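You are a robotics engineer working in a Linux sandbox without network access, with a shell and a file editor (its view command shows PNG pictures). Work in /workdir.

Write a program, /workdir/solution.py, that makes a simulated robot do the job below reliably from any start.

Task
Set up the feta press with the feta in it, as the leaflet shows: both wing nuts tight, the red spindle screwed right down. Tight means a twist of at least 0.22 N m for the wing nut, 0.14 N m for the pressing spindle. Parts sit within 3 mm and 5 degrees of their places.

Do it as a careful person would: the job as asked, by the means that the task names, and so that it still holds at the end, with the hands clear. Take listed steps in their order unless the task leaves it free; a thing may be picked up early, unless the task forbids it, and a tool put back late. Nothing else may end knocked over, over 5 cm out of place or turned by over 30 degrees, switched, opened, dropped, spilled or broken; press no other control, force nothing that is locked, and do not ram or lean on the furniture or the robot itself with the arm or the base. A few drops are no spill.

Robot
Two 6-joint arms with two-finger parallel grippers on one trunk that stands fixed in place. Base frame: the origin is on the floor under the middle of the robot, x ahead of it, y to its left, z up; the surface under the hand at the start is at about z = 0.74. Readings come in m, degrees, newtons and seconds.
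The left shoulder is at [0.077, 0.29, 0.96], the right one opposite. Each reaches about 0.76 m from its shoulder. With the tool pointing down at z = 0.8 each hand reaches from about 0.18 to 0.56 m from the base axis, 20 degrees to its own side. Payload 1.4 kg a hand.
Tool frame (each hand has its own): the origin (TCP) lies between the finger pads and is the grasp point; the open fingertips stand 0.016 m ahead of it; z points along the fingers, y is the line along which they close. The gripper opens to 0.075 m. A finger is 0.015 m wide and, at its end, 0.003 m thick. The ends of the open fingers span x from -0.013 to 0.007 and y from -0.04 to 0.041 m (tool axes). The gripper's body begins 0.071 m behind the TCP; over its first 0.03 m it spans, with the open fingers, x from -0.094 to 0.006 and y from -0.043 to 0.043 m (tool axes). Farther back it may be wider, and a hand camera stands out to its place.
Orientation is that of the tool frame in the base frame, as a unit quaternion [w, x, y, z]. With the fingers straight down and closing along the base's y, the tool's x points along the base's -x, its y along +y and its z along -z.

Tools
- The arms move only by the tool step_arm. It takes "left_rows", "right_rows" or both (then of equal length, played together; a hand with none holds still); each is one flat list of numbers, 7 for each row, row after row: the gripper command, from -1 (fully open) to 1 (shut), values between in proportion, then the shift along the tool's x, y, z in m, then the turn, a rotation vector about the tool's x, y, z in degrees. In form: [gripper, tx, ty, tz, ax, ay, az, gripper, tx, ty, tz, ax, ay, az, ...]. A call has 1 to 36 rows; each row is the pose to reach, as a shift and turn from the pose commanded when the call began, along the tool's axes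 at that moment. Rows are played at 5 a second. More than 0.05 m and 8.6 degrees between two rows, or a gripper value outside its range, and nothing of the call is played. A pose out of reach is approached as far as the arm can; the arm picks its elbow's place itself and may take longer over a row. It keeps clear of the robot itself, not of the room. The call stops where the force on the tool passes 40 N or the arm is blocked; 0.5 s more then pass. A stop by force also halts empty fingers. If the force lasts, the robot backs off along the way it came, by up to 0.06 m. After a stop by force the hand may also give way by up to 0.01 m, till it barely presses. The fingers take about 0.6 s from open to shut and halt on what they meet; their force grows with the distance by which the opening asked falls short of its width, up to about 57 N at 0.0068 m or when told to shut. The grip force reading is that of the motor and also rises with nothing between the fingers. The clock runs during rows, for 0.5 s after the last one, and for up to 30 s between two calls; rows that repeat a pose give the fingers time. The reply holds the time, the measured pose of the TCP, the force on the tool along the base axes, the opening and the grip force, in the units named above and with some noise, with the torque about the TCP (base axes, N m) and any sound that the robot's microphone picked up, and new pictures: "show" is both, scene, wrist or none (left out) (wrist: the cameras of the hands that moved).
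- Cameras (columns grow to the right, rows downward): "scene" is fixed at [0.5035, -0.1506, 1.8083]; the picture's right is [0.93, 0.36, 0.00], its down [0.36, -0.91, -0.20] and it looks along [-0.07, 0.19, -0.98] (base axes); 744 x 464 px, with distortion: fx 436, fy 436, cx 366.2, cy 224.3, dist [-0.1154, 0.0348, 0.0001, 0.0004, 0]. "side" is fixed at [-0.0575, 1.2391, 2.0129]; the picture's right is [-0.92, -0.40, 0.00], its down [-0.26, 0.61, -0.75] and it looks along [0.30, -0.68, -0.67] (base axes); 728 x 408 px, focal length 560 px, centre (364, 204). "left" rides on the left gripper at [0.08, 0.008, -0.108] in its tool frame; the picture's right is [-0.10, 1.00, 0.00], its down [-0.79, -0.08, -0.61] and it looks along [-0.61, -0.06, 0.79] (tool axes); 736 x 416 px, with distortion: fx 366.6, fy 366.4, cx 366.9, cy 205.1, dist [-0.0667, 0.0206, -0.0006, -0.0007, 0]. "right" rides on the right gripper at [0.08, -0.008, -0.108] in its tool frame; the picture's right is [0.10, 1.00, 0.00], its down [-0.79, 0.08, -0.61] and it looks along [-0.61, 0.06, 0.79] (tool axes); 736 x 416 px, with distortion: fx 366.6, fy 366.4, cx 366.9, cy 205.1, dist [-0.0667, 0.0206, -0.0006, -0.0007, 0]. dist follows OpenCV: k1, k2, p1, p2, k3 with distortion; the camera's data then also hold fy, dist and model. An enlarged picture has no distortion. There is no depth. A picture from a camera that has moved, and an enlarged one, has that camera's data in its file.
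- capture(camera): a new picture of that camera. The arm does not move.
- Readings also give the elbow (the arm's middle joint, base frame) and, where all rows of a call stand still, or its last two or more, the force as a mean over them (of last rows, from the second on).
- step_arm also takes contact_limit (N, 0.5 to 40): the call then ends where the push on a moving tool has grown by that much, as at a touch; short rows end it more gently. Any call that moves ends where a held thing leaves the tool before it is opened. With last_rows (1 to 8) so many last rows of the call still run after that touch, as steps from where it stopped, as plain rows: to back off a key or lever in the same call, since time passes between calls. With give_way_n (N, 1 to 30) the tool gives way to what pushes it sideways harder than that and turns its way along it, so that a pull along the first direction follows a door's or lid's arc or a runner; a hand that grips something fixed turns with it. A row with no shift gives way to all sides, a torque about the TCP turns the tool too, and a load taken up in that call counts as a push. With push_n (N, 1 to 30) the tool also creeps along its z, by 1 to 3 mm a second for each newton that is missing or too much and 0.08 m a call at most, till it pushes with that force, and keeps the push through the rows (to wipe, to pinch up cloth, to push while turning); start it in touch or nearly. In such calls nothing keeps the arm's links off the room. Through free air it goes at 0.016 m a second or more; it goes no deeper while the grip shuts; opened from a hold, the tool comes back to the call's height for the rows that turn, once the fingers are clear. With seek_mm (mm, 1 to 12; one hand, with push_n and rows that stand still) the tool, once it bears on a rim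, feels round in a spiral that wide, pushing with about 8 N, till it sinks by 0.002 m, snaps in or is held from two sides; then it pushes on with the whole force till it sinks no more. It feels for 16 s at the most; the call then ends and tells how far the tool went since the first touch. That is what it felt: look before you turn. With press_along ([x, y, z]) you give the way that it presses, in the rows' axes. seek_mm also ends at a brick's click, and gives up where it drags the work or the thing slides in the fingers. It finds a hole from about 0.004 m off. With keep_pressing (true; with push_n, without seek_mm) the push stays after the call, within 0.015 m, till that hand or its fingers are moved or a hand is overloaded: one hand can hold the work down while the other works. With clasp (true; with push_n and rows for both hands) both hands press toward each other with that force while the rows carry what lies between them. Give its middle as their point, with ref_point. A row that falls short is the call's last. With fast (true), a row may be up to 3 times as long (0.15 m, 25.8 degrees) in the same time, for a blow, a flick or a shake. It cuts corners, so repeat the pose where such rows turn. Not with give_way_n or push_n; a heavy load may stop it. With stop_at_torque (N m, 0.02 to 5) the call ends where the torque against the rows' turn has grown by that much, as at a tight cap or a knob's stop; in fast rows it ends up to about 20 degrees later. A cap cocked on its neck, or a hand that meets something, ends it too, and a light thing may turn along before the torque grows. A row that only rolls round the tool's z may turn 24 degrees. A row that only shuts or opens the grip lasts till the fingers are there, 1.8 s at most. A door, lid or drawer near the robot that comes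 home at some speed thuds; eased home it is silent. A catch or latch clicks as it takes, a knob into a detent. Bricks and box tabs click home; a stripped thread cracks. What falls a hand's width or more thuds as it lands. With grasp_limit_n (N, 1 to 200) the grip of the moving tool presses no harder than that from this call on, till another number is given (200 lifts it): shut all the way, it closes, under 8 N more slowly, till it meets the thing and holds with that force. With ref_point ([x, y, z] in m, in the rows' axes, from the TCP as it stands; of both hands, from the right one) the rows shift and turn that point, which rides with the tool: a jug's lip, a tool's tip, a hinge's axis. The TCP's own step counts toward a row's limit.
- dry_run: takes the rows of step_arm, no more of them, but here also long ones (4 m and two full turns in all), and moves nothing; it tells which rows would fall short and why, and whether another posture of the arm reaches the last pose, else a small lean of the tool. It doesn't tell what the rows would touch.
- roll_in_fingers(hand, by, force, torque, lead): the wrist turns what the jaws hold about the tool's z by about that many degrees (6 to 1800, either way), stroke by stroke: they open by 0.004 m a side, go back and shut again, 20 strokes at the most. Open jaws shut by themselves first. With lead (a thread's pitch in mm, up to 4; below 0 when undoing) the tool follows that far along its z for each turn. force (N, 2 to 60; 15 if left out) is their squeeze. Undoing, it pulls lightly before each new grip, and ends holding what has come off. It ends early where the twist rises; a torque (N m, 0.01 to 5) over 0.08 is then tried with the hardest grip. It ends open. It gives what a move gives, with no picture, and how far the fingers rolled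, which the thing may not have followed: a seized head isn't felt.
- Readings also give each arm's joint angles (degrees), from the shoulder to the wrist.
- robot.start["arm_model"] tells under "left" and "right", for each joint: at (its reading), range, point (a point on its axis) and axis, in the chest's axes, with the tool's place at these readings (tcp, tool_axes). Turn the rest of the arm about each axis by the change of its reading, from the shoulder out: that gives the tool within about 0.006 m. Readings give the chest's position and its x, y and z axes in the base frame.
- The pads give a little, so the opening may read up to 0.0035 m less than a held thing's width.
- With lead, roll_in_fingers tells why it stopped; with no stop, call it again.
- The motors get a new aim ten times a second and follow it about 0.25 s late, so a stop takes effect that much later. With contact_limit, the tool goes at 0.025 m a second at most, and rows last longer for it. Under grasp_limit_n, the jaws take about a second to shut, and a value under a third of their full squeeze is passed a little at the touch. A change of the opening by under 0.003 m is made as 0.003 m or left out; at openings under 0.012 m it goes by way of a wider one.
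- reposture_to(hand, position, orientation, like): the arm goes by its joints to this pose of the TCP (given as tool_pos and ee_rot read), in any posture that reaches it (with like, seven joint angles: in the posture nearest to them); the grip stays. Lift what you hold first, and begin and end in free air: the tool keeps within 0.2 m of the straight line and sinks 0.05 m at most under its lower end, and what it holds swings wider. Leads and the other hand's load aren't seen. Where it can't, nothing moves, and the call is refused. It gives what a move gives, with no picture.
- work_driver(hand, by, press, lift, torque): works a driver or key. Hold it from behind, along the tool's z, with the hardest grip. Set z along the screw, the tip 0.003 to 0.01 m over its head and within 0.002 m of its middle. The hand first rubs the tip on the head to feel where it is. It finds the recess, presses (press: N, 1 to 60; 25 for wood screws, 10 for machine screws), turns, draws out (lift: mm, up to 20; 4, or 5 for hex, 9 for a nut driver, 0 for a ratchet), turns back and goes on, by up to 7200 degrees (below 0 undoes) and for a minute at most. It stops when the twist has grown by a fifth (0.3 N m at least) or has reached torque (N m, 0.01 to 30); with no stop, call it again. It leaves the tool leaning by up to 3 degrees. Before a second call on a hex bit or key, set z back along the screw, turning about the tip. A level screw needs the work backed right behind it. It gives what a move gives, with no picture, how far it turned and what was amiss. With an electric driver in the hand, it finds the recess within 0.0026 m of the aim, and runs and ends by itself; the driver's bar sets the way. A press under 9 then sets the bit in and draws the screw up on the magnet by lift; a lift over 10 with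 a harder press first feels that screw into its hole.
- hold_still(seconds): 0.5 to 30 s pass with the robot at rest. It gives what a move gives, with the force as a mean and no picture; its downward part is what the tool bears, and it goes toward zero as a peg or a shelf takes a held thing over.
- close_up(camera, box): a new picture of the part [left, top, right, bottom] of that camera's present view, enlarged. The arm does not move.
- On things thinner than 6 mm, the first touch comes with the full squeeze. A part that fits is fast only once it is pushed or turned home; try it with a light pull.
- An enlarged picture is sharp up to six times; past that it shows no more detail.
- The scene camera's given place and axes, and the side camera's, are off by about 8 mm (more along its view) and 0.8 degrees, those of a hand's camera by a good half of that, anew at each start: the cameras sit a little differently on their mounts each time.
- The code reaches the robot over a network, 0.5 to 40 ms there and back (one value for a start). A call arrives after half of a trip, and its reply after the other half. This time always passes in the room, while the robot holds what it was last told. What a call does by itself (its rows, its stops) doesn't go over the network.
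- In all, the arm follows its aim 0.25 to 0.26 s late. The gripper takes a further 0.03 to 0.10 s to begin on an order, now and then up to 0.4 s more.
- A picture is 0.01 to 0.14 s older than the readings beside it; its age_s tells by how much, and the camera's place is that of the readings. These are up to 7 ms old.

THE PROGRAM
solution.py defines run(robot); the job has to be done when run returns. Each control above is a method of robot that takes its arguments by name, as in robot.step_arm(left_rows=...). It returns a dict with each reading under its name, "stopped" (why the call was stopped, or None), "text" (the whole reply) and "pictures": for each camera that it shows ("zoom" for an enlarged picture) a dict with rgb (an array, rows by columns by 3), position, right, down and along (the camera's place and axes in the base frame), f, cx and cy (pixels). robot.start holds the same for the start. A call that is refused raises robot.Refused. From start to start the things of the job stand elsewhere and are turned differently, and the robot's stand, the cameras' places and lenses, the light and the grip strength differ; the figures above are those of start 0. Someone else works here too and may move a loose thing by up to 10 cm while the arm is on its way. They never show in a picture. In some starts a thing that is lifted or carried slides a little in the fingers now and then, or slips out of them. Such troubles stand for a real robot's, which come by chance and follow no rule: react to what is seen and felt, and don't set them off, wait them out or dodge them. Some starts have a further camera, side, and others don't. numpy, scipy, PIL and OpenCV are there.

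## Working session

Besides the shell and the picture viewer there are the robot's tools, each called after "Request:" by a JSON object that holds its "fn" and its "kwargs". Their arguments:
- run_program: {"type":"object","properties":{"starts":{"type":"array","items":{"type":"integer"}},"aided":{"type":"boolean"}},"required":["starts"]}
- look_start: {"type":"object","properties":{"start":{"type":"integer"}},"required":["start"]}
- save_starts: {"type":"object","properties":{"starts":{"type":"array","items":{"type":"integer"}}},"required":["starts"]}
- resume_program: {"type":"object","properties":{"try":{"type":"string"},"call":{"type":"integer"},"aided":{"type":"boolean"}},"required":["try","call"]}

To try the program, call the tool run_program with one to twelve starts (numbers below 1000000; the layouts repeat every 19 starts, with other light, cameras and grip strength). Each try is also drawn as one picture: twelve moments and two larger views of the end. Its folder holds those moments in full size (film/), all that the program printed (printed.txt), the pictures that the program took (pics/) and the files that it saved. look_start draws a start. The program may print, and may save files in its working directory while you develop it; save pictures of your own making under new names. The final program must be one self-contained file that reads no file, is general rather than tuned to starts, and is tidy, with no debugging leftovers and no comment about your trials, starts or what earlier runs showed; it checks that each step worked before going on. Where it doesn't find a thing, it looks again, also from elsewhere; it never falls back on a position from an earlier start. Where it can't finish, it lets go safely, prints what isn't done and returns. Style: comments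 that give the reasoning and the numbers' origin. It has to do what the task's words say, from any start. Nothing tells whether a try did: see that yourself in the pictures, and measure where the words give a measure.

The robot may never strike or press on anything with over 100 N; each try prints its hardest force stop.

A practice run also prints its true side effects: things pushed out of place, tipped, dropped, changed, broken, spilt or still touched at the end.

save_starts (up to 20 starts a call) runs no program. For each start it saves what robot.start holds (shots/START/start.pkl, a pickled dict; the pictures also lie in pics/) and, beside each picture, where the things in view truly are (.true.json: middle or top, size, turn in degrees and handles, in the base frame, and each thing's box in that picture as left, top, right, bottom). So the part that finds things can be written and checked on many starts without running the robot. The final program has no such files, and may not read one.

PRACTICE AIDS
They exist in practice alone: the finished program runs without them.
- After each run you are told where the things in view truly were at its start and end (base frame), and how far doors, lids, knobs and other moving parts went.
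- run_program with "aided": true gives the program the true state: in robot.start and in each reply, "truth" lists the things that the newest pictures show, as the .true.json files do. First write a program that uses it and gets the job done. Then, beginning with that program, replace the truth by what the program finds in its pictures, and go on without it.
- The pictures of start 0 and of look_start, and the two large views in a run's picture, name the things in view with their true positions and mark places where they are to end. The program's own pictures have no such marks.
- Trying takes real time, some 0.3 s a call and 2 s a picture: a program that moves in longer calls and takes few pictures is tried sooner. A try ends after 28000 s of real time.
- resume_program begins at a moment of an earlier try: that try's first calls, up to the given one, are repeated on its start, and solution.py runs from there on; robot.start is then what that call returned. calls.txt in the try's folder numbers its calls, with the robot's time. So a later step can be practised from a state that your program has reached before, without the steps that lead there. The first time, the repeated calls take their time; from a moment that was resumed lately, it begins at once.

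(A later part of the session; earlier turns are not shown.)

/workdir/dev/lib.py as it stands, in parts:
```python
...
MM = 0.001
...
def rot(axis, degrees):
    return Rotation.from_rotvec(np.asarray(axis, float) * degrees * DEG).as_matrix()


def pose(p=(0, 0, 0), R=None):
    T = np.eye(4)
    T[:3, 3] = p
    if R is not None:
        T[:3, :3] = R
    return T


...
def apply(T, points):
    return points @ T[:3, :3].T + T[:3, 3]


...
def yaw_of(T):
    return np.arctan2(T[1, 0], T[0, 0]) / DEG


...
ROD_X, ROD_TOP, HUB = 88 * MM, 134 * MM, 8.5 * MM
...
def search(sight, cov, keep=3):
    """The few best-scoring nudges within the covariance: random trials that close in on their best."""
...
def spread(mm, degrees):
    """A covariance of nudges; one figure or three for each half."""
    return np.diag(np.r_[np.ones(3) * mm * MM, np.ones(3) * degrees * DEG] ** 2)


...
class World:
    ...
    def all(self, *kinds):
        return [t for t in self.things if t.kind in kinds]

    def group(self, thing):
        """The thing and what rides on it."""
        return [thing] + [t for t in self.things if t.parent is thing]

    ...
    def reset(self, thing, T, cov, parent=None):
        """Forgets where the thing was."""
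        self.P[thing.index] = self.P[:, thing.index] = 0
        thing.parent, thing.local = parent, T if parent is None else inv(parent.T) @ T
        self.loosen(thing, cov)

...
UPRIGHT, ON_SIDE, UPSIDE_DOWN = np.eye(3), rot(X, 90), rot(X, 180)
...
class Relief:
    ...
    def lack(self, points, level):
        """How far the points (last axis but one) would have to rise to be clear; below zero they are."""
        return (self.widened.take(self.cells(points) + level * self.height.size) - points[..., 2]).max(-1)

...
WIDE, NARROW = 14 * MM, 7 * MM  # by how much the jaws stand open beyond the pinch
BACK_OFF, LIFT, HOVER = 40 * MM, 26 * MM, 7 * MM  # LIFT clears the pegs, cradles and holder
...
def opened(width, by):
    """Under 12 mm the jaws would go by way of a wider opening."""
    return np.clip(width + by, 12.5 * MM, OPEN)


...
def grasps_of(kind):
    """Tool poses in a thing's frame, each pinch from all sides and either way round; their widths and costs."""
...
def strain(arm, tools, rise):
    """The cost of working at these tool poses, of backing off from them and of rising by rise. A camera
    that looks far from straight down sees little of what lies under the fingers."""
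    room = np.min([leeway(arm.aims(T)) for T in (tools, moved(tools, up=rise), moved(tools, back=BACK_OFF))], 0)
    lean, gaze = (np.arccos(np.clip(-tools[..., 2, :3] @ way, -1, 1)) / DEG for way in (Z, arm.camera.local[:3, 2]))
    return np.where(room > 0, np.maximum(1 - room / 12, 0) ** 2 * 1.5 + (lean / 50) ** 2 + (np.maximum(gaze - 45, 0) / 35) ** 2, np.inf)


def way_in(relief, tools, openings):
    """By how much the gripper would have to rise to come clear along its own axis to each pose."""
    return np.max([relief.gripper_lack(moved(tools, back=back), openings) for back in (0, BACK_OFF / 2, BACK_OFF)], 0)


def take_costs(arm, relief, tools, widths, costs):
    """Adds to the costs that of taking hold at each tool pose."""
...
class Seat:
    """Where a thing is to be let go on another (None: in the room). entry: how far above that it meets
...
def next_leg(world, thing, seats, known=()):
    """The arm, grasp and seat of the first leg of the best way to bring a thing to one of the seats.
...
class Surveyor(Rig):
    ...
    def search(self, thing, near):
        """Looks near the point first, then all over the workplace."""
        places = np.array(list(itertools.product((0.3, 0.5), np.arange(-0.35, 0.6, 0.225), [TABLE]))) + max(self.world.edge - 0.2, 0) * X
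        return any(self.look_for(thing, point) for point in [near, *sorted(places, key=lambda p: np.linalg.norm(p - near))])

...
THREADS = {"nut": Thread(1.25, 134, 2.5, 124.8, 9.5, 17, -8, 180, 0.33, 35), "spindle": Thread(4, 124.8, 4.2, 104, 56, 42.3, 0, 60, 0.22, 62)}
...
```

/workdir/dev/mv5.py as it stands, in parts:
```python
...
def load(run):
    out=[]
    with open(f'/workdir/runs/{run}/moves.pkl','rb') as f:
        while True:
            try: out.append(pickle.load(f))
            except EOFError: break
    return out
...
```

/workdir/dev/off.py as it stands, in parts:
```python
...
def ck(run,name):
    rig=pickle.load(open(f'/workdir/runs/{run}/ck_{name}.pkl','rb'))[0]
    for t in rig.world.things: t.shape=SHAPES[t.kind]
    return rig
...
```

View /tmp/m2.png

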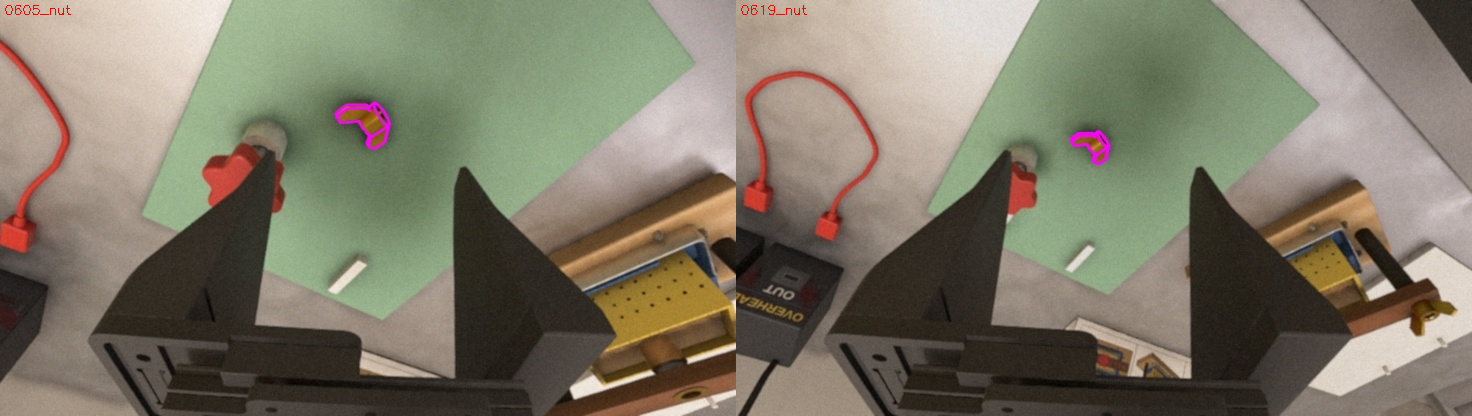

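```bash
cd /workdir/dev; cat off.py; grep -n "END" ../runs/041_start129/log.txt | tail -1 | cut -c1-200; export PYTHONPATH=.:$PYTHONPATH; cat > /tmp/n.py <<'EOF'
from off import *
import pickle
R,n=pickle.load(open('/workdir/runs/041_start129/ck_nut-1.pkl','rb'))
w=R.world
nut=[t for t in R.loose if t.kind=='nut'][0]
p,_=None,None
import glob,json
for f in sorted(glob.glob('/workdir/runs/041_start129/pics/6[45]*')): print(f.split('/')[-1],end=' ')
print()
for t in w.things: print(t.kind,(apply(t.T,t.shape.middle)/MM).round(1),round(yaw_of(t.T)))
EOF
python3 /tmp/n.py
```

```text
"""offline helpers"""
from lib import *
import lib,pickle,json,glob,sys
from PIL import Image
np.set_printoptions(suppress=True,linewidth=220,precision=2)
def mm(d): return np.r_[d[:3]/MM,d[3:]/DEG]
def pics(run): return sorted(glob.glob(f'/workdir/runs/{run}/pics/*.png'))
def pic(f):
    d=json.load(open(f[:-4]+'.json')); d['rgb']=np.array(Image.open(f).convert('RGB')); return Picture(d)
def ck(run,name):
    rig=pickle.load(open(f'/workdir/runs/{run}/ck_{name}.pkl','rb'))[0]
    for t in rig.world.things: t.shape=SHAPES[t.kind]
    return rig
def draw(p,sights,box=None,k=3):
    im=cv2.resize(p.rgb[:,:,::-1],None,fx=k,fy=k,interpolation=cv2.INTER_CUBIC)
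    for s in sights:
        for u in s.pixels: cv2.circle(im,(int((u[0]+.5)*k*16-8),int((u[1]+.5)*k*16-8)),20,(255,0,255),-1,cv2.LINE_AA,4)
    return im if box is None else im[box[1]*k:box[3]*k,box[0]*k:box[2]*k]
def moves(run):
    mv={}; f=open(f'/workdir/runs/{run}/moves.pkl','rb')
    while True:
        try: m=pickle.load(f); mv[m[0]]=m
        except EOFError: return mv
def by_call(run):
    """picture file of each capture call (whole runs only)"""
    mv=moves(run); P=[p for p in sorted(pics(run),key=lambda p:int(p.split('/')[-1].split('_')[0])) if not p.split('/')[-1].startswith('000')]
    return mv,dict(zip([n for n in range(1,max(mv)+200) if n not in mv],P))
def shot(f):
    d=json.load(open(f[:-4]+'.json')); d['rgb']=np.array(Image.open(f).convert('RGB')); return d
1368: 783 1360.5 END bar[-0.2, -0.6, 110.6, -0.1] dra[-0.0, -0.3, 27.8, -0.1] mou[-0.5, -0.0, 34.3, 0.2] pla[-1.1, 1.1, 74.7, 0.0] tub[87.4, -0.3, 24.1, -0.6] tub[-87.2, -0.2, 24.9, 30.0] tra[1.4, -0.
642_scene.json 642_scene.png 643_zoom.json 643_zoom.png 644_zoom.json 644_zoom.png 645_zoom.json 645_zoom.png 646_zoom.json 646_zoom.png 647_zoom.json 647_zoom.png 648_zoom.json 648_zoom.png 649_zoom.json 649_zoom.png 650_zoom.json 650_zoom.png 651_zoom.json 651_zoom.png 653_right.json 653_right.png 654_zoom.json 654_zoom.png 656_scene.json 656_scene.png 657_zoom.json 657_zoom.png 658_zoom.json 658_zoom.png 659_zoom.json 659_zoom.png 
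base [394.4 157.9 807.1] 164
leaflet [740.6 239.6 872.5] 1
green board [ 411.  -110.1  746. ] 90
white board [422.9 440.7 745.9] 95
bar [394.8 158.8 857.6] 164
drain [394.4 158.1 781.7] -16
mould [394.8 157.8 802. ] -15
plate [395.2 156.6 829.5] -16
tube [310.4 182.1 807.3] 164
tube [478.3 134.5 807.9] 14
spindle [ 450.6 -180.6  783.5] 30
tray [393.  158.4 773.9] -15
feta [394.2 157.4 794.4] 165
nut [ 370.6 -180.1  763.3] 90
cradle [ 530.7 -111.3  761.4] 90
peg [364.9 531.5 759. ] -2
peg [464.8 540.  759. ] -6
holder [ 450.6 -180.6  763. ] 30
nut [309.9 182.1 876.3] 15
```

```bash
cd /workdir/dev; export PYTHONPATH=.:$PYTHONPATH; cat > /tmp/n.py <<'EOF'
from off import *
import time
R=ck('041_start129','nut-1'); w=R.world
nut=[t for t in R.loose if t.kind=='nut'][0]
print([ (round(float(l.split()[0])),) for l in []])
thread=THREADS['nut']
seats=[Seat(w.base,pose((-ROD_X,0,thread.mouth),rot(Z,yaw))) for yaw in range(0,360,15)]
for flip in (0,180):
  for roll in (0,18,-18):
    for dz in (0,-2):
        Rm=rot(Z,73+flip)@ON_SIDE@rot(Z,roll)
        T=pose(np.array([.3975,-.131,.7605+dz*MM])-Rm@nut.shape.middle,Rm)
        w.reset(nut,T,spread(1,1))
        grasps,widths,own=grasps_of('nut'); relief=Relief(w,[nut])
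        c=np.array([take_costs(a,relief,T@grasps,widths,own.copy()) for a in R.arms])
        t=time.time(); leg=next_leg(w,nut,seats) if dz==0 else 0
        print(flip,roll,dz,'takes',np.isfinite(c).sum(1),c.min().round(2),'leg',bool(leg),round(time.time()-t))
EOF
python3 /tmp/n.py
```

```text
[]
0 0 0 takes [0 0] inf leg False 11
0 0 -2 takes [0 0] inf leg False 0
0 18 0 takes [0 0] inf leg False 11
0 18 -2 takes [0 0] inf leg False 0
0 -18 0 takes [0 0] inf leg False 11
0 -18 -2 takes [0 0] inf leg False 0
180 0 0 takes [4 5] 0.34 leg True 0
180 0 -2 takes [3 4] 3.04 leg False 0
180 18 0 takes [4 5] 1.34 leg True 4
180 18 -2 takes [3 4] 4.04 leg False 0
180 -18 0 takes [4 5] 1.34 leg True 5
180 -18 -2 takes [3 4] 4.04 leg False 0
```

```bash
cd /workdir/dev; export PYTHONPATH=.:$PYTHONPATH; cat > /tmp/n.py <<'EOF'
from off import *
R=ck('041_start129','nut-1'); w=R.world
nut=[t for t in R.loose if t.kind=='nut'][0]
Rm=rot(Z,73)@ON_SIDE@rot(Z,0)
T=pose(np.array([.3975,-.131,.7605])-Rm@nut.shape.middle,Rm)
w.reset(nut,T,spread(1,1))
grasps,widths,own=grasps_of('nut'); relief=Relief(w,[nut]); tools=T@grasps
r2=Relief(w,[nut]+w.all('spindle','holder'))
s=[strain(a,tools,LIFT) for a in R.arms]; lack=way_in(relief,tools,opened(widths,NARROW)); l2=way_in(r2,tools,opened(widths,NARROW))
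for k in range(len(grasps)):
    if tools[k,2,2]<-0.6 and abs(tools[k,2,1])<0.1 and min(s[0][k],s[1][k])<np.inf: print('z',tools[k,:3,2],'x',tools[k,:3,0],'strain %.1f %.1f lack %.1f without spindle %.1f'%(s[0][k],s[1][k],lack[k]/MM,l2[k]/MM))
EOF
python3 /tmp/n.py
```

```text
z [ 0.25 -0.08 -0.97] x [-0.92  0.28 -0.26] strain inf 0.1 lack 7.9 without spindle -1.7
z [ 0.12 -0.04 -0.99] x [-0.95  0.29 -0.13] strain inf 0.0 lack 20.6 without spindle -2.3
z [ 0.  0. -1.] x [-0.96  0.29  0.  ] strain inf 0.0 lack 25.4 without spindle -3.0
z [-0.12  0.04 -0.99] x [-0.95  0.29  0.13] strain inf 0.0 lack 37.6 without spindle -2.3
z [-0.25  0.08 -0.97] x [-0.92  0.28  0.26] strain inf 0.1 lack 42.3 without spindle -1.7
```

```bash
cd /workdir; cat > /tmp/sl.py <<'EOF'
import glob,re,collections
import numpy as np
tab=collections.defaultdict(list)
for f in sorted(glob.glob('/workdir/runs/03[7-9]*/log.txt')+glob.glob('/workdir/runs/04*/log.txt')):
    run=f.split('/')[-2]; cur=None; leg=None
    for l in open(f):
        m=re.search(r' leg (\w+) (\w+) grasp .* z (\[.*?\]) y (\[.*?\]) (\w+)',l)
        if m: leg=m
        if '>> take ' in l and leg:
            z,y=eval(leg.group(3)),eval(leg.group(4)); kind=leg.group(1)
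            if kind=='nut': t=('hub' if abs(y[1])>.9 else 'aslant' if abs(y[1])>.2 else 'wings')
            elif kind=='bar': t='diag' if abs(y[2])>.3 else 'flat'
            else: t=''
            cur=dict(kind=kind,t=t,f=None,ly=False,lean=round(np.degrees(np.arccos(np.clip(-z[2],-1,1)))/7.5)*7.5)
        if cur:
            if "{'contact_limit': 3}" in l and cur['f'] is None: cur['ly']=True
            m=re.search(r"grasp_limit_n': (\d+)",l)
            if m and m.group(1)!='200': cur['f']=int(m.group(1))
            end=None
            if '>> release' in l or '### stroke' in l: end='ok'
            if 'TROUBLE' in l: end='slip' if 'slipped' in l or 'in the fingers' in l else 'missed' if 'missed' in l else 'other'
            if end:
                if cur['f'] and end!='other': tab[(cur['kind'],cur['t'],'lying' if cur['ly'] else '',cur['f'])].append((end,run[1:3]+'_'+run[9:],cur['lean']))
                cur=None
for k,v in sorted(tab.items()):
    print(k,len(v),'bad',[(b,c) if a=='slip' else (b,c,a) for a,b,c in v if a!='ok'], collections.Counter(c for a,b,c in v if a=='ok').most_common(9) if k[0]=='nut' else '')
EOF
python3 /tmp/sl.py | sed -e "s/np.float64//g" -e "s/'//g"
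```

```text
(bar, diag, , 60) 13 bad [] 
(bar, flat, , 60) 41 bad [(41_135, 15.0), (41_140, 0.0)] 
(drain, , , 60) 42 bad [(37_81, 0.0), (40_117, 0.0), (40_127, 0.0)] 
(feta, , , 7) 61 bad [(37_81, 15.0), (38_110, 15.0), (40_124, 0.0, missed), (40_124, 0.0, missed), (40_124, 0.0, missed), (40_124, 0.0, missed), (40_124, 0.0, missed), (40_124, 0.0, missed), (40_124, 0.0, missed), (41_145, 15.0)] 
(mould, , , 30) 51 bad [(38_93, 15.0), (41_140, 15.0)] 
(nut, aslant, , 7) 1 bad [(38_110, 30.0, missed)] []
(nut, aslant, , 60) 2 bad [(37_92, 30.0, missed), (41_129, 30.0)] []
(nut, aslant, lying, 7) 44 bad [(38_94, 60.0, missed), (40_112, 75.0), (40_115, 60.0), (41_129, 52.5), (41_129, 52.5), (41_135, 90.0)] [(60.0, 14), (75.0, 6), (90.0, 5), (105.0, 5), (67.5, 5), (52.5, 2), (97.5, 1)]
(nut, aslant, lying, 60) 46 bad [(37_83, 60.0), (37_84, 60.0), (37_85, 67.5, missed), (37_90, 60.0, missed), (37_92, 60.0), (37_92, 52.5), (38_100, 60.0), (38_105, 60.0), (38_105, 90.0), (38_94, 67.5), (38_95, 52.5), (38_95, 75.0), (38_96, 52.5, missed)] [(60.0, 11), (90.0, 5), (105.0, 5), (52.5, 3), (67.5, 3), (75.0, 3), (97.5, 2), (45.0, 1)]
(nut, hub, , 60) 65 bad [(37_92, 0.0)] [(0.0, 31), (7.5, 19), (15.0, 14)]
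(nut, wings, , 60) 13 bad [] [(22.5, 4), (15.0, 4), (30.0, 4), (0.0, 1)]
(nut, wings, lying, 60) 3 bad [(38_95, 52.5)] [(60.0, 2)]
(plate, , , 60) 39 bad [(40_123, 30.0)] 
(spindle, , , 60) 60 bad [] 
(tray, , , 30) 56 bad [(38_93, 0.0), (40_123, 45.0), (40_127, 30.0, missed)] 
(tube, , , 30) 82 bad [(38_110, 15.0), (40_111, 15.0), (40_117, 15.0), (40_123, 0.0), (40_127, 15.0)] 
```

```bash
cd /workdir; ls; wc -l dev/src/*.py; cat dev/mk.sh; cat dev/stub.py; cat dev/ed.py; ls runs | tail -15
```

```text
dev
pics
runs
shots
solution.py
start0
    80 dev/src/p00_head.py
   133 dev/src/p10_shape.py
    97 dev/src/p20_parts.py
   255 dev/src/p30_picture.py
   288 dev/src/p40_world.py
   116 dev/src/p50_survey.py
   260 dev/src/p60_plan.py
   398 dev/src/p70_rig.py
   296 dev/src/p80_handle.py
   113 dev/src/p82_drag.py
   152 dev/src/p85_screw.py
   183 dev/src/p90_job.py
  2371 total
#!/bin/bash
# concatenates the pieces into dev/lib.py
cd /workdir/dev && cat src/p*.py > lib.tmp && mv lib.tmp lib.py
import sys; sys.path.insert(0,'/workdir/dev')
import dv
def run(robot): dv.main(robot)
def sub(f,a,b,c=1):
    import glob
    f=glob.glob('/workdir/dev/src/'+f+'*')[0]
    s=open(f).read(); assert a in s,(f,a); open(f,'w').write(s.replace(a,b,c))
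def swap(f,a,b,new):
    """replaces from the start of a up to the start of b (None: the end)"""
    import glob
    f=glob.glob('/workdir/dev/src/'+f+'*')[0]
    s=open(f).read(); i=s.index(a); j=len(s) if b is None else s.index(b,i+1); open(f,'w').write(s[:i]+new+s[j:])
040_start120
040_start123
040_start124
040_start125
040_start127
041_start128
041_start129
041_start132
041_start135
041_start137
041_start138
041_start140
041_start141
041_start143
041_start145
```

```bash
cd /workdir; cat dev/src/p85*.py
```

```text
# --------------------------------------------------------------------------------------
# Screwing
# --------------------------------------------------------------------------------------
class Thread:
    """In mm: pitch; the height on the base at which the part meets its thread; how far the thread's tapered
    start takes it in; the height at which it is down; the height and width of the pinch on it. first, period:
    the turns (degrees) of the fingers round it at which they fit. torque: where to stop (N m). slant: the
    most that the tool may lean as it is set on."""

    def __init__(self, pitch, mouth, taper, home, pinch, width, first, period, torque, slant):
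        self.pitch, self.mouth, self.taper, self.home, self.width = np.array([pitch, mouth, taper, home, width]) * MM
        self.torque, self.slant = torque, slant
        # The wrist lies 44 mm beside the fingers. Leaning towards the camera brings it over the thread, which saves reach.
        turns = [rot(Z, yaw) @ DOWN @ rot(Y, -lean) for yaw in range(first, first + 360, period) for lean in (0, 8, 16)]
        self.grasps = np.array([pose(pinch * MM * Z - 11 * MM * R[:, 2], R) for R in turns])


# The torques are half as much again as asked for, and short of the 0.55 N m that turn the whole press.
# A nut's hub creeps in the pads till a wing bears on a finger, 16 degrees on; half of that is given ahead.
THREADS = {"nut": Thread(1.25, 134, 2.5, 124.8, 9.5, 17, -8, 180, 0.33, 35), "spindle": Thread(4, 124.8, 4.2, 104, 56, 42.3, 0, 60, 0.22, 62)}
CLEAR_OF_WINGS = 0.06  # the opening for turning back round a nut (42 mm) or the knob (47 mm)
NOTCH = 6  # degrees a row; the torque stop acts 0.25 s late, by when this adds 0.1 N m


def screwed(centre, degrees, sink=0.0):
    """A clockwise turn, as seen from above, about the vertical through centre."""
    return pose(centre - sink * Z, rot(Z, -degrees)) @ pose(-centre)


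def arcs(arm, centre, tools, margin=4):
    """By how many degrees the arm can screw on from each tool pose; below zero, it can't get there."""
    free = leeway(arm.aims(np.array([screwed(centre, NOTCH * k) @ tools for k in range(35)]))) > margin
    return NOTCH * (np.cumprod(free, 0).sum(0) - 1)


class Fitter(Hauler):
    def turn(self, arm, centre, T, angles, pitch=0.0, **options):
        """Leads the tool through T, screwed on by each of the angles."""
        readings = [forward(arm.hand, arm.aim(screwed(centre, a, pitch * a / 360) @ T))[0] for a in angles]
        return self.play(arm, readings + readings[-1:], **options)

    def stroke(self, arm, thing, side, **options):
        """Screws the held part on as far as the arm goes. Tells whether it has met the torque."""
        thread = THREADS[thing.kind]
        centre = apply(self.world.base.T, side * ROD_X * X)
        angles = np.arange(NOTCH, max(arcs(arm, centre, arm.T[None], margin=0)[0], NOTCH) + 1, NOTCH)
        clear = Relief(self.world).gripper_lack(np.array([screwed(centre, a) @ arm.T for a in angles]), CLEAR_OF_WINGS) < MARGINS[0]
        stopped = self.turn(arm, centre, arm.T, angles[:max(np.cumprod(clear).sum(), 1)], thread.pitch, **options)
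        self.world.loosen(self.world.base, NUDGED)
        return "torque" in (stopped or "")

    def leave_on_thread(self, arm, thing, side):
        """Opens the jaws far enough to turn back round the part."""
        base = self.world.base
        on_base = inv(base.T) @ thing.T
        self.world.reset(thing, base.T @ pose((side * ROD_X, 0, on_base[2, 3]), rot(Z, yaw_of(on_base))), spread((0.2, 0.2, 1), (0.3, 0.3, 4)), base)
        arm.held = None
        self.jaws(arm, CLEAR_OF_WINGS)

    def turn_back(self, arm, centre, T):
        """Anticlockwise to the pose T, with time to settle there."""
        back = wrap(yaw_of(T[:, 1:]) - yaw_of(arm.T[:, 1:]) - 100) + 100
        self.turn(arm, centre, T, [*np.linspace(back, 0, int(abs(back) / 15) + 2), 0, 0], fast=not arm.held)

    def start_thread(self, thing, side):
        """Sets the part on its thread and gives it a first turn under a light push."""
        thread, relief = THREADS[thing.kind], Relief(self.world, [thing])

        def suits(arm, seat, grasps):
            arc = np.zeros(len(grasps))
            upright = -grasps[:, 2, 2] > np.cos(thread.slant * DEG)
            arc[upright] = arcs(arm, seat.T[:3, 3], seat.T @ grasps[upright])
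            for a in (35, 70):
                k = np.flatnonzero(arc >= 70)
                arc[k] *= relief.gripper_lack(screwed(seat.T[:3, 3], a) @ seat.T @ grasps[k], CLEAR_OF_WINGS) < 0
            return np.where(arc >= 70, (np.maximum(180 - arc, 0) / 90) ** 2, np.inf)

        seats = [Seat(self.world.base, pose((side * ROD_X, 0, thread.mouth), rot(Z, yaw)), suits=suits) for yaw in range(0, 360, 15)]
        arm, seat = self.fetch(thing, seats)

        def entered():
            aside, above, _ = misfit(thing, seat)
            return aside < 5 * MM and above < 1.1 * MM - thread.taper

        for aside in ASIDES:
            self.line_up(arm, seat, HOVER, aside)
            self.feel(arm, moved(arm.T, up=-misfit(thing, seat)[1] - 11 * MM), 4)
            sought = not entered()
            if sought:
                self.seek(arm)
            self.check_aim(arm, seat)
            if entered() or (sought and max(misfit(thing, seat)[:2]) < 1.3 * MM):  # turning shakes in what stands in the middle
                start = arm.T
                self.world.tie(thing, self.world.base, seat.T, spread((1, 1, 1000), 90))
                with contextlib.suppress(Lost):  # the readings will have to do: what has caught mustn't be carried off
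                    self.stroke(arm, thing, side, **downward(arm, 3))
                    self.check_aim(arm, seat)
                if entered():  # else it would topple when let go
                    self.leave_on_thread(arm, thing, side)
                    self.back_off(arm)
                    return
                self.turn_back(arm, seat.T[:3, 3], start)
            self.move(arm, moved(arm.T, up=HOVER))
        raise Trouble(f"the {thing.kind} doesn't find its thread")

    def next_grip(self, thing, busy):
        """The arm and grasp that allow the longest stroke; the busy arm and an upright tool are preferred."""
        thread = THREADS[thing.kind]
        tools = thing.T @ thread.grasps
        clear = Relief(self.world, [thing]).gripper_lack(tools, CLEAR_OF_WINGS) < MARGINS[0]
        arc = np.array([arcs(arm, thing.T[:3, 3], tools) for arm in self.arms]) * clear
        worth = np.minimum(arc, 190) - 500 * (1 + thread.grasps[:, 2, 2]) + 60 * np.array([[arm is busy] for arm in self.arms])
        arm, k = np.unravel_index(np.where(arc >= 2 * NOTCH, worth, -np.inf).argmax(), arc.shape)
        if arc[arm, k] < 2 * NOTCH:
            raise Trouble(f"the {thing.kind} is out of reach for turning")
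        return self.arms[arm], thread.grasps[k]

    def screw_down(self, thing, side):
        """Turns the part stroke by stroke, till it has met the torque in two strokes running."""
        thread, busy, stops = THREADS[thing.kind], None, 0
        for _ in range(int((thread.mouth - thread.home) / thread.pitch * 3) + 8):
            arm, grasp = self.next_grip(thing, busy)
            if arm is busy:
                self.turn_back(arm, thing.T[:3, 3], thing.T @ grasp)
                self.find_in_place(arm, thing)
                self.steer(arm, thing.T @ grasp)
            else:
                if busy:
                    self.back_off(busy)
                self.approach(arm, thing, grasp, CLEAR_OF_WINGS - WIDE)
            busy, height = arm, thing.local[2, 3]
            self.grip(arm, thing, thread.width, 60)
            self.world.attach(thing, arm, STILL)
            push = downward(arm, 3) if height > thread.mouth - thread.taper - 2 * MM else {}  # the thread may not have caught yet
            stops = stops + 1 if self.stroke(arm, thing, side, stop_at_torque=thread.torque, **push) else 0
            self.leave_on_thread(arm, thing, side)
            if stops == 2:
                break
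        self.back_off(arm)
        self.find_in_place(arm, thing)
        high = thing.local[2, 3] - thread.home
        if stops < 2 or high > 2.5 * MM:
            raise Trouble(f"the {thing.kind} is {high / MM:.0f} mm from down and {'stuck' if stops else 'not tight'}")

    def find_in_place(self, arm, thing):
        """Measures a part on its thread, which may not have followed the fingers all the way."""
        picture = self.snap(arm)
        self.check_press(picture, arm.camera, thing)
        if not self.look_at(arm, thing, STILL, SCREWED, picture=picture):
            raise Lost(thing, "isn't on its thread")
```

```bash
cd /workdir; cat dev/src/p80*.py
```

```text
# --------------------------------------------------------------------------------------
# Taking and putting
# --------------------------------------------------------------------------------------
def in_fingers(arm, thing, mm, degrees):
    """A covariance of nudges of a thing, given about the TCP and along the tool's axes."""
    A = about(thing.T[:3, 3] - arm.T[:3, 3]) @ turned(arm.T[:3, :3])
    return A @ spread(mm, degrees) @ A.T


def downward(arm, newtons):
    """The options for a push straight down, however the tool leans."""
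    return {"push_n": newtons, "press_along": [float(v) for v in -arm.read[2, :3]]}


def misfit(thing, seat):
    """How far a thing lies from its seat: sideways, upward, and in degrees."""
    d = gap(seat.T, thing.T)
    turn = angle_between(seat.T[:3, 2], thing.T[:3, 2]) if thing.kind == "tube" else np.linalg.norm(d[3:]) / DEG
    return np.linalg.norm(d[:2]), d[2], turn


def stray(thing, T):
    """How far the worst of a thing's corners lies beside where it would be at T."""
    return np.linalg.norm((apply(thing.T, thing.shape.points) - apply(T, thing.shape.points))[:, :2], axis=1).max()


def sits(thing, seat):
    aside, above, turn = misfit(thing, seat)
    if thing.kind == "feta":  # too little of it shows in the mould to measure it, but lying flat it is 14 mm under the rim
        return aside < seat.within and apply(inv(seat.T) @ thing.T, thing.shape.points)[:, 2].max() < seat.entry - 5 * MM
    return aside < seat.within and above < 2.5 * MM and turn < 4


def on_thread(thing):
    """Whether this is a nut that stands on a rod, or the spindle in its bush."""
    if thing.kind not in THREADS or getattr(thing.parent, "kind", None) != "base":
        return False
    x, y, z = thing.local[:3, 3]
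    return np.hypot(abs(x) - ROD_X * (thing.kind == "nut"), y) < 3 * MM and z < THREADS[thing.kind].mouth + MM and thing.local[2, 2] > 0.99


# Where a part doesn't go in as aimed, it is tried once more, and then a little to each side.
ASIDES = np.vstack([0 * Z, 0 * Z, ring(1.8 * MM, 0, n=4)])
# Each of these has up to 2.5 mm of play on the one below; left to chance, that would add up to too much.
CENTRED = ("tray", "drain", "mould")
# These give way in the fingers, unfelt, where they meet a rim; so their way down is watched.
WATCHED = CENTRED + ("feta",)


class Hands(Surveyor):
    def look_at(self, arm, thing, *slacks, picture=None):
        """Measures the thing with the arm's camera, enlarged if it is small in the picture."""
        picture = picture or self.snap(arm)
        self.get_bearings(arm, picture, thing)
        seen = self.measure(thing, picture, arm.camera, *slacks)
        points = apply(thing.T, thing.shape.points)
        if seen is not None and (np.ptp(picture.project(apply(inv(arm.camera.T), points)), axis=0) < 0.45 * picture.size).all():
            seen = self.measure(thing, self.enlarged(picture, arm.camera, points), arm.camera, *([] if seen else slacks)) or seen
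        return seen

    def inspect(self, thing):
        """A close look, from the hand on its side."""
        arm = self.world.arms["left" if thing.T[1, 3] > 0 else "right"]
        self.travel(arm, self.viewpoint(arm, apply(thing.T, thing.shape.middle), 0.24))
        if not self.look_at(arm, thing, spread(2, 2), PUSHED + spread(4, 5)):
            raise Lost(thing)

    def approach(self, arm, thing, grasp, width):
        """Brings the open fingers round the thing, looking again as they get near."""
        def tool(back):
            return moved(thing.T @ grasp, back=back)

        def room(by):
            return way_in(Relief(self.world, self.world.group(thing)), tool(0)[None], opened(width, by))[0]

        def look():
            picture = self.snap(arm)
            if base in (thing, thing.parent):
                self.check_press(picture, arm.camera, thing if thing.parent else None)
            slacks = (STILL, SCREWED) if on_thread(thing) else (NUDGED, PUSHED + spread(0, 4))
            if thing is not base and not self.look_at(arm, thing, *slacks, picture=picture):
                raise Lost(thing)
            if room(NARROW) > 3 * MM or leeway(arm.aim(tool(0))) < -2:
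                raise Trouble(f"the {thing.kind} lies otherwise than planned")

        base, above = self.world.base, moved(tool(BACK_OFF), up=35 * MM)
        self.travel(arm, moved(above, up=max(Relief(self.world).gripper_lack(above[None], arm.width)[0], 0)))
        look()
        self.jaws(arm, opened(width, NARROW if room(WIDE) > 0 else WIDE), grasp_limit_n=200)  # a limit would slow them
        self.steer(arm, tool(25 * MM), 1.5 * MM)
        look()
        self.steer(arm, tool(20 * MM))
        if self.feel(arm, tool(0), 5) and np.linalg.norm(gap(arm.T, tool(0))[:3]) > 2.5 * MM:
            self.move(arm, tool(BACK_OFF))
            raise Trouble(f"the fingers met something on their way to the {thing.kind}")
        self.steer(arm, tool(0))

    def grip(self, arm, thing, width, force):
        """The pads give, so the opening may read 3.5 mm less than the width."""
        self.jaws(arm, 0, grasp_limit_n=force)
        if not max(width - 5 * MM, 0.4 * MM) < arm.width < width + 3 * MM:
            self.let_go(arm, width)
            raise Trouble(f"the fingers missed the {thing.kind}")

    def take(self, arm, thing, grasp, width, lift=LIFT):
        thing.tried.append(grasp)
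        self.approach(arm, thing, grasp, width)
        lying = thing.kind == "nut" and thing.T[2, 2] < 0.5
        if lying:  # it has rolled onto a wing, which only tips on the ground can catch
            self.feel(arm, moved(arm.T, up=-7 * MM), 3)
        if thing.kind == "nut":  # slowly and gently: a wing that slips at speed would flick it away
            self.grip(arm, thing, width, 7)
        if not lying:
            self.grip(arm, thing, width, SQUEEZE.get(thing.kind, 60))
        # The pads have centred the thing and set it square between them.
        off = gap(np.eye(4), inv(arm.T) @ thing.T @ grasp) * [1, 0, 1, 0, 1, 0]
        self.world.reset(thing, arm.T @ nudge(np.eye(4), off) @ inv(grasp), in_fingers(arm, thing, (0.8, 0.5, 0.8), (1, 1.5, 1)), arm)
        arm.held, arm.pinch = thing, arm.width
        self.move(arm, moved(arm.T, up=lift))
        self.check_hold(arm)

    def check_hold(self, arm, picture=None):
        """Measures how the load sits in the fingers, where it may have slid or turned."""
        thing = arm.held
        firm, slid = in_fingers(arm, thing, 0.3, 0.4), in_fingers(arm, thing, (4, 1, 4), (8 if thing.kind == "nut" else 3, 12, 3))
        if not self.look_at(arm, thing, firm, slid, picture=picture):
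            raise Lost(thing, "isn't in the fingers as it was")

    def let_go(self, arm, width):
        """Opens the jaws no wider than needed, and backs off."""
        arm.held = None
        self.jaws(arm, opened(width, NARROW))
        self.back_off(arm)

    def lower(self, arm, by, limit):
        """Straight down by so much, or to a touch; tells whether it touched."""
        return self.move(arm, moved(arm.T, up=-by), contact_limit=limit)

    def seek(self, arm):
        """Feels round for the way down, for a load that bears on a rim."""
        self.play(arm, [arm.read] * 2, seek_mm=4, **downward(arm, 4))

    def hover(self, arm, seat):
        """Carries the load to just above where it enters its seat."""
        def tool(up):
            return moved(seat.T @ inv(arm.held.local), up=up)

        self.travel(arm, self.lookout(arm, tool(seat.clear)) if seat.on else tool(seat.clear))
        self.check_aim(arm, seat)
        if min(leeway(arm.aim(tool(up))) for up in (0, seat.entry + HOVER)) < -2:
            raise Trouble(f"the place of the {arm.held.kind} is out of reach")
        if np.linalg.norm(gap(arm.T, tool(0))[:2]) > 8 * MM:
            self.travel(arm, tool(seat.clear))
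            self.check_aim(arm, seat)
        if np.linalg.norm(gap(arm.T, tool(0))[:2]) > 12 * MM:
            raise Trouble(f"the place of the {arm.held.kind} isn't to be reached from above")

    def check_aim(self, arm, seat):
        picture = self.snap(arm)
        if seat.on:
            self.check_press(picture, arm.camera)
        self.check_hold(arm, picture)

    def line_up(self, arm, seat, up, aside=0 * Z):
        """Steers and looks till the load is seen to hang true, so high above its seat. The readings alone
        won't do: after each move the hand is up to 2 mm from where they say."""
        for k in range(4):
            self.steer(arm, shifted(seat.T @ inv(arm.held.local), aside + up * Z), 0.5 * MM)
            self.check_aim(arm, seat)
            if stray(arm.held, shifted(seat.T, aside)) < (1 + k / 4) * MM:
                break

    def drop_height(self, arm, seat, spare=0.0):
        """How far above its seat the load has to be let go, for the fingers to have room."""
        tool = seat.T @ inv(arm.held.local)
        return np.clip(way_in(Relief(self.world), tool[None], opened(arm.pinch, NARROW))[0] + spare, 0, seat.fall)

    def set_down(self, arm, seat):
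        """Puts the load on the table."""
        fall = self.drop_height(arm, seat)
        self.steer(arm, moved(seat.T @ inv(arm.held.local), up=fall + 4 * MM), 2 * MM)
        self.lower(arm, misfit(arm.held, seat)[1] - max(fall, 0.5 * MM), 3)

    def stir(self, thing):
        """Putting this in may have shifted the parts that lie loose on the base."""
        for rider in self.world.all("drain", "mould"):
            if rider.parent is self.world.base and thing.kind in WATCHED + ("plate",):
                self.world.loosen(rider, spread((0.8, 0.8, 0), (0, 0, 0.4)))

    def sink(self, arm, seat, height):
        """Lowers the load to this height above its seat; tells whether it has got there."""
        thing, beyond = arm.held, 0 if height else 1.5 * MM
        soft, watched = thing.kind == "feta", thing.kind in WATCHED

        def left():
            return misfit(thing, seat)[1] - height

        def on_rim():
            return abs(misfit(thing, seat)[1] - seat.entry) < min(3.5 * MM, 0.35 * seat.entry)

        def square():
            return not watched or misfit(thing, seat)[2] < (2 if soft else 3)

        self.lower(arm, left() + beyond, 3 if soft else 4)
        if on_rim() and not watched:
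            self.seek(arm)
        for _ in range(1 + watched):
            if left() > 2.5 * MM and not on_rim():  # friction, in the guides or in the joints
                self.lower(arm, left() + beyond, 4 if soft else 8)
            self.stir(thing)
            if watched:
                self.check_aim(arm, seat)
            if left() < (4 if soft else 2.5) * MM:
                return square()
            if on_rim() or not square():
                break
        return False

    def insert(self, arm, seat):
        """Lowers the load into its seat on the press, or as near as the fingers can follow it. The feta is
        checked once it is just inside, and let go high: fingertips that open under the rim would shift the mould."""
        world, thing, soft = self.world, arm.held, arm.held.kind == "feta"
        fall = self.drop_height(arm, seat, 5 * MM * soft)
        for aside in ASIDES:
            self.line_up(arm, seat, seat.entry + HOVER, aside)
            if all(self.sink(arm, seat, height) for height in [seat.entry - 9 * MM] * soft + [fall]):
                break
            above = misfit(thing, seat)[1]
            if above < seat.entry - 6 * MM and thing.kind not in WATCHED:  # it found the way in, but jammed: next time straight from there
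                world.loosen(world.base, spread((1.5, 1.5, 0), (0, 0, 0.3)))
                world.tie(thing, seat.on, seat.T, spread((0.6, 0.6, 1000), 90))
            self.move(arm, moved(arm.T, up=max(seat.entry + 2 * HOVER - above, HOVER)))
            self.check_aim(arm, seat)
        else:
            raise Trouble(f"the {thing.kind} doesn't go down into its place")
        if thing.kind in WATCHED and stray(thing, seat.T) > (2 if soft else 1.2) * MM:
            self.move(arm, moved(arm.T, up=2.5 * MM))
            self.line_up(arm, seat, fall + 1.5 * MM)

    def release(self, arm, seat):
        """Lets go, and looks where the load has come to rest."""
        world, thing = self.world, arm.held
        if seat.on:
            self.stir(thing)
            world.reset(thing, seat.T, spread(3, 2) if thing.kind == "feta" else spread((1, 1, 0.5), (0.4, 0.4, 1)), world.base)
        else:
            ends = shifted(seat.ends, gap(seat.T, thing.T)[:3] * [1, 1, 0])
            world.attach(thing, None, spread((1.5, 1.5, 1), (1, 1, 3)))
            thing.local = ends
        self.let_go(arm, arm.pinch)
        picture = self.snap(arm)
        if seat.on:
            self.check_press(picture, arm.camera, thing)
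        if self.look_at(arm, thing, STILL, spread(6, 14 if thing.kind in ("nut", "feta") else 6), picture=picture) is False:  # those may roll
            raise Lost(thing, "isn't where it was put")
        thing.tried.pop()

    def fetch(self, thing, seats):
        """Brings a thing above one of the seats, with new grips on the way if need be. Returns the arm and that seat."""
        known = []
        for _ in range(10):
            leg = next_leg(self.world, thing, seats, known)
            if leg is None and not isinstance(thing.parent, Arm):
                self.inspect(thing)
                leg = next_leg(self.world, thing, seats)
            if leg is None:
                raise Lost(thing, "can't be brought to its place from where it seems to be")
            arm, grasp, width, seat = leg
            known = [] if seat in seats or arm.held else [seat]
            if not arm.held:
                self.take(arm, thing, grasp, width)
                continue
            self.hover(arm, seat)
            if seat in seats:
                return arm, seat
            self.set_down(arm, seat)
            self.release(arm, seat)
        raise Trouble(f"no grip on the {thing.kind} would do")

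    def shed(self, arm):
        """Sets down whatever is in the fingers on a free place, feeling for the table."""
        thing = arm.held
        self.call("hold_still", seconds=2)  # after a slip, the fingers take their time to shut
        if arm.width > max(0.3 * arm.pinch, MM):
            arm.pinch = 0.0
            seats = free_seats(self.world, Relief(self.world), thing, [arm.T[:3, 3]], 100)
            costs = [strain(arm, (seat.T @ inv(thing.local))[None], 60 * MM)[0] for seat in seats]
            if np.isfinite(costs).any():
                self.travel(arm, moved(seats[np.argmin(costs)].T @ inv(thing.local), up=60 * MM))
            self.feel(arm, moved(arm.T, up=TABLE - arm.T[2, 3]), 4)
        self.world.attach(thing, None, STILL)
        lack = Relief(self.world, [thing]).lack(apply(thing.T, thing.shape.cloud), 0)
        thing.local = shifted(thing.T, min(lack, 0) * Z)  # as if fallen straight down
        self.let_go(arm, OPEN)
```

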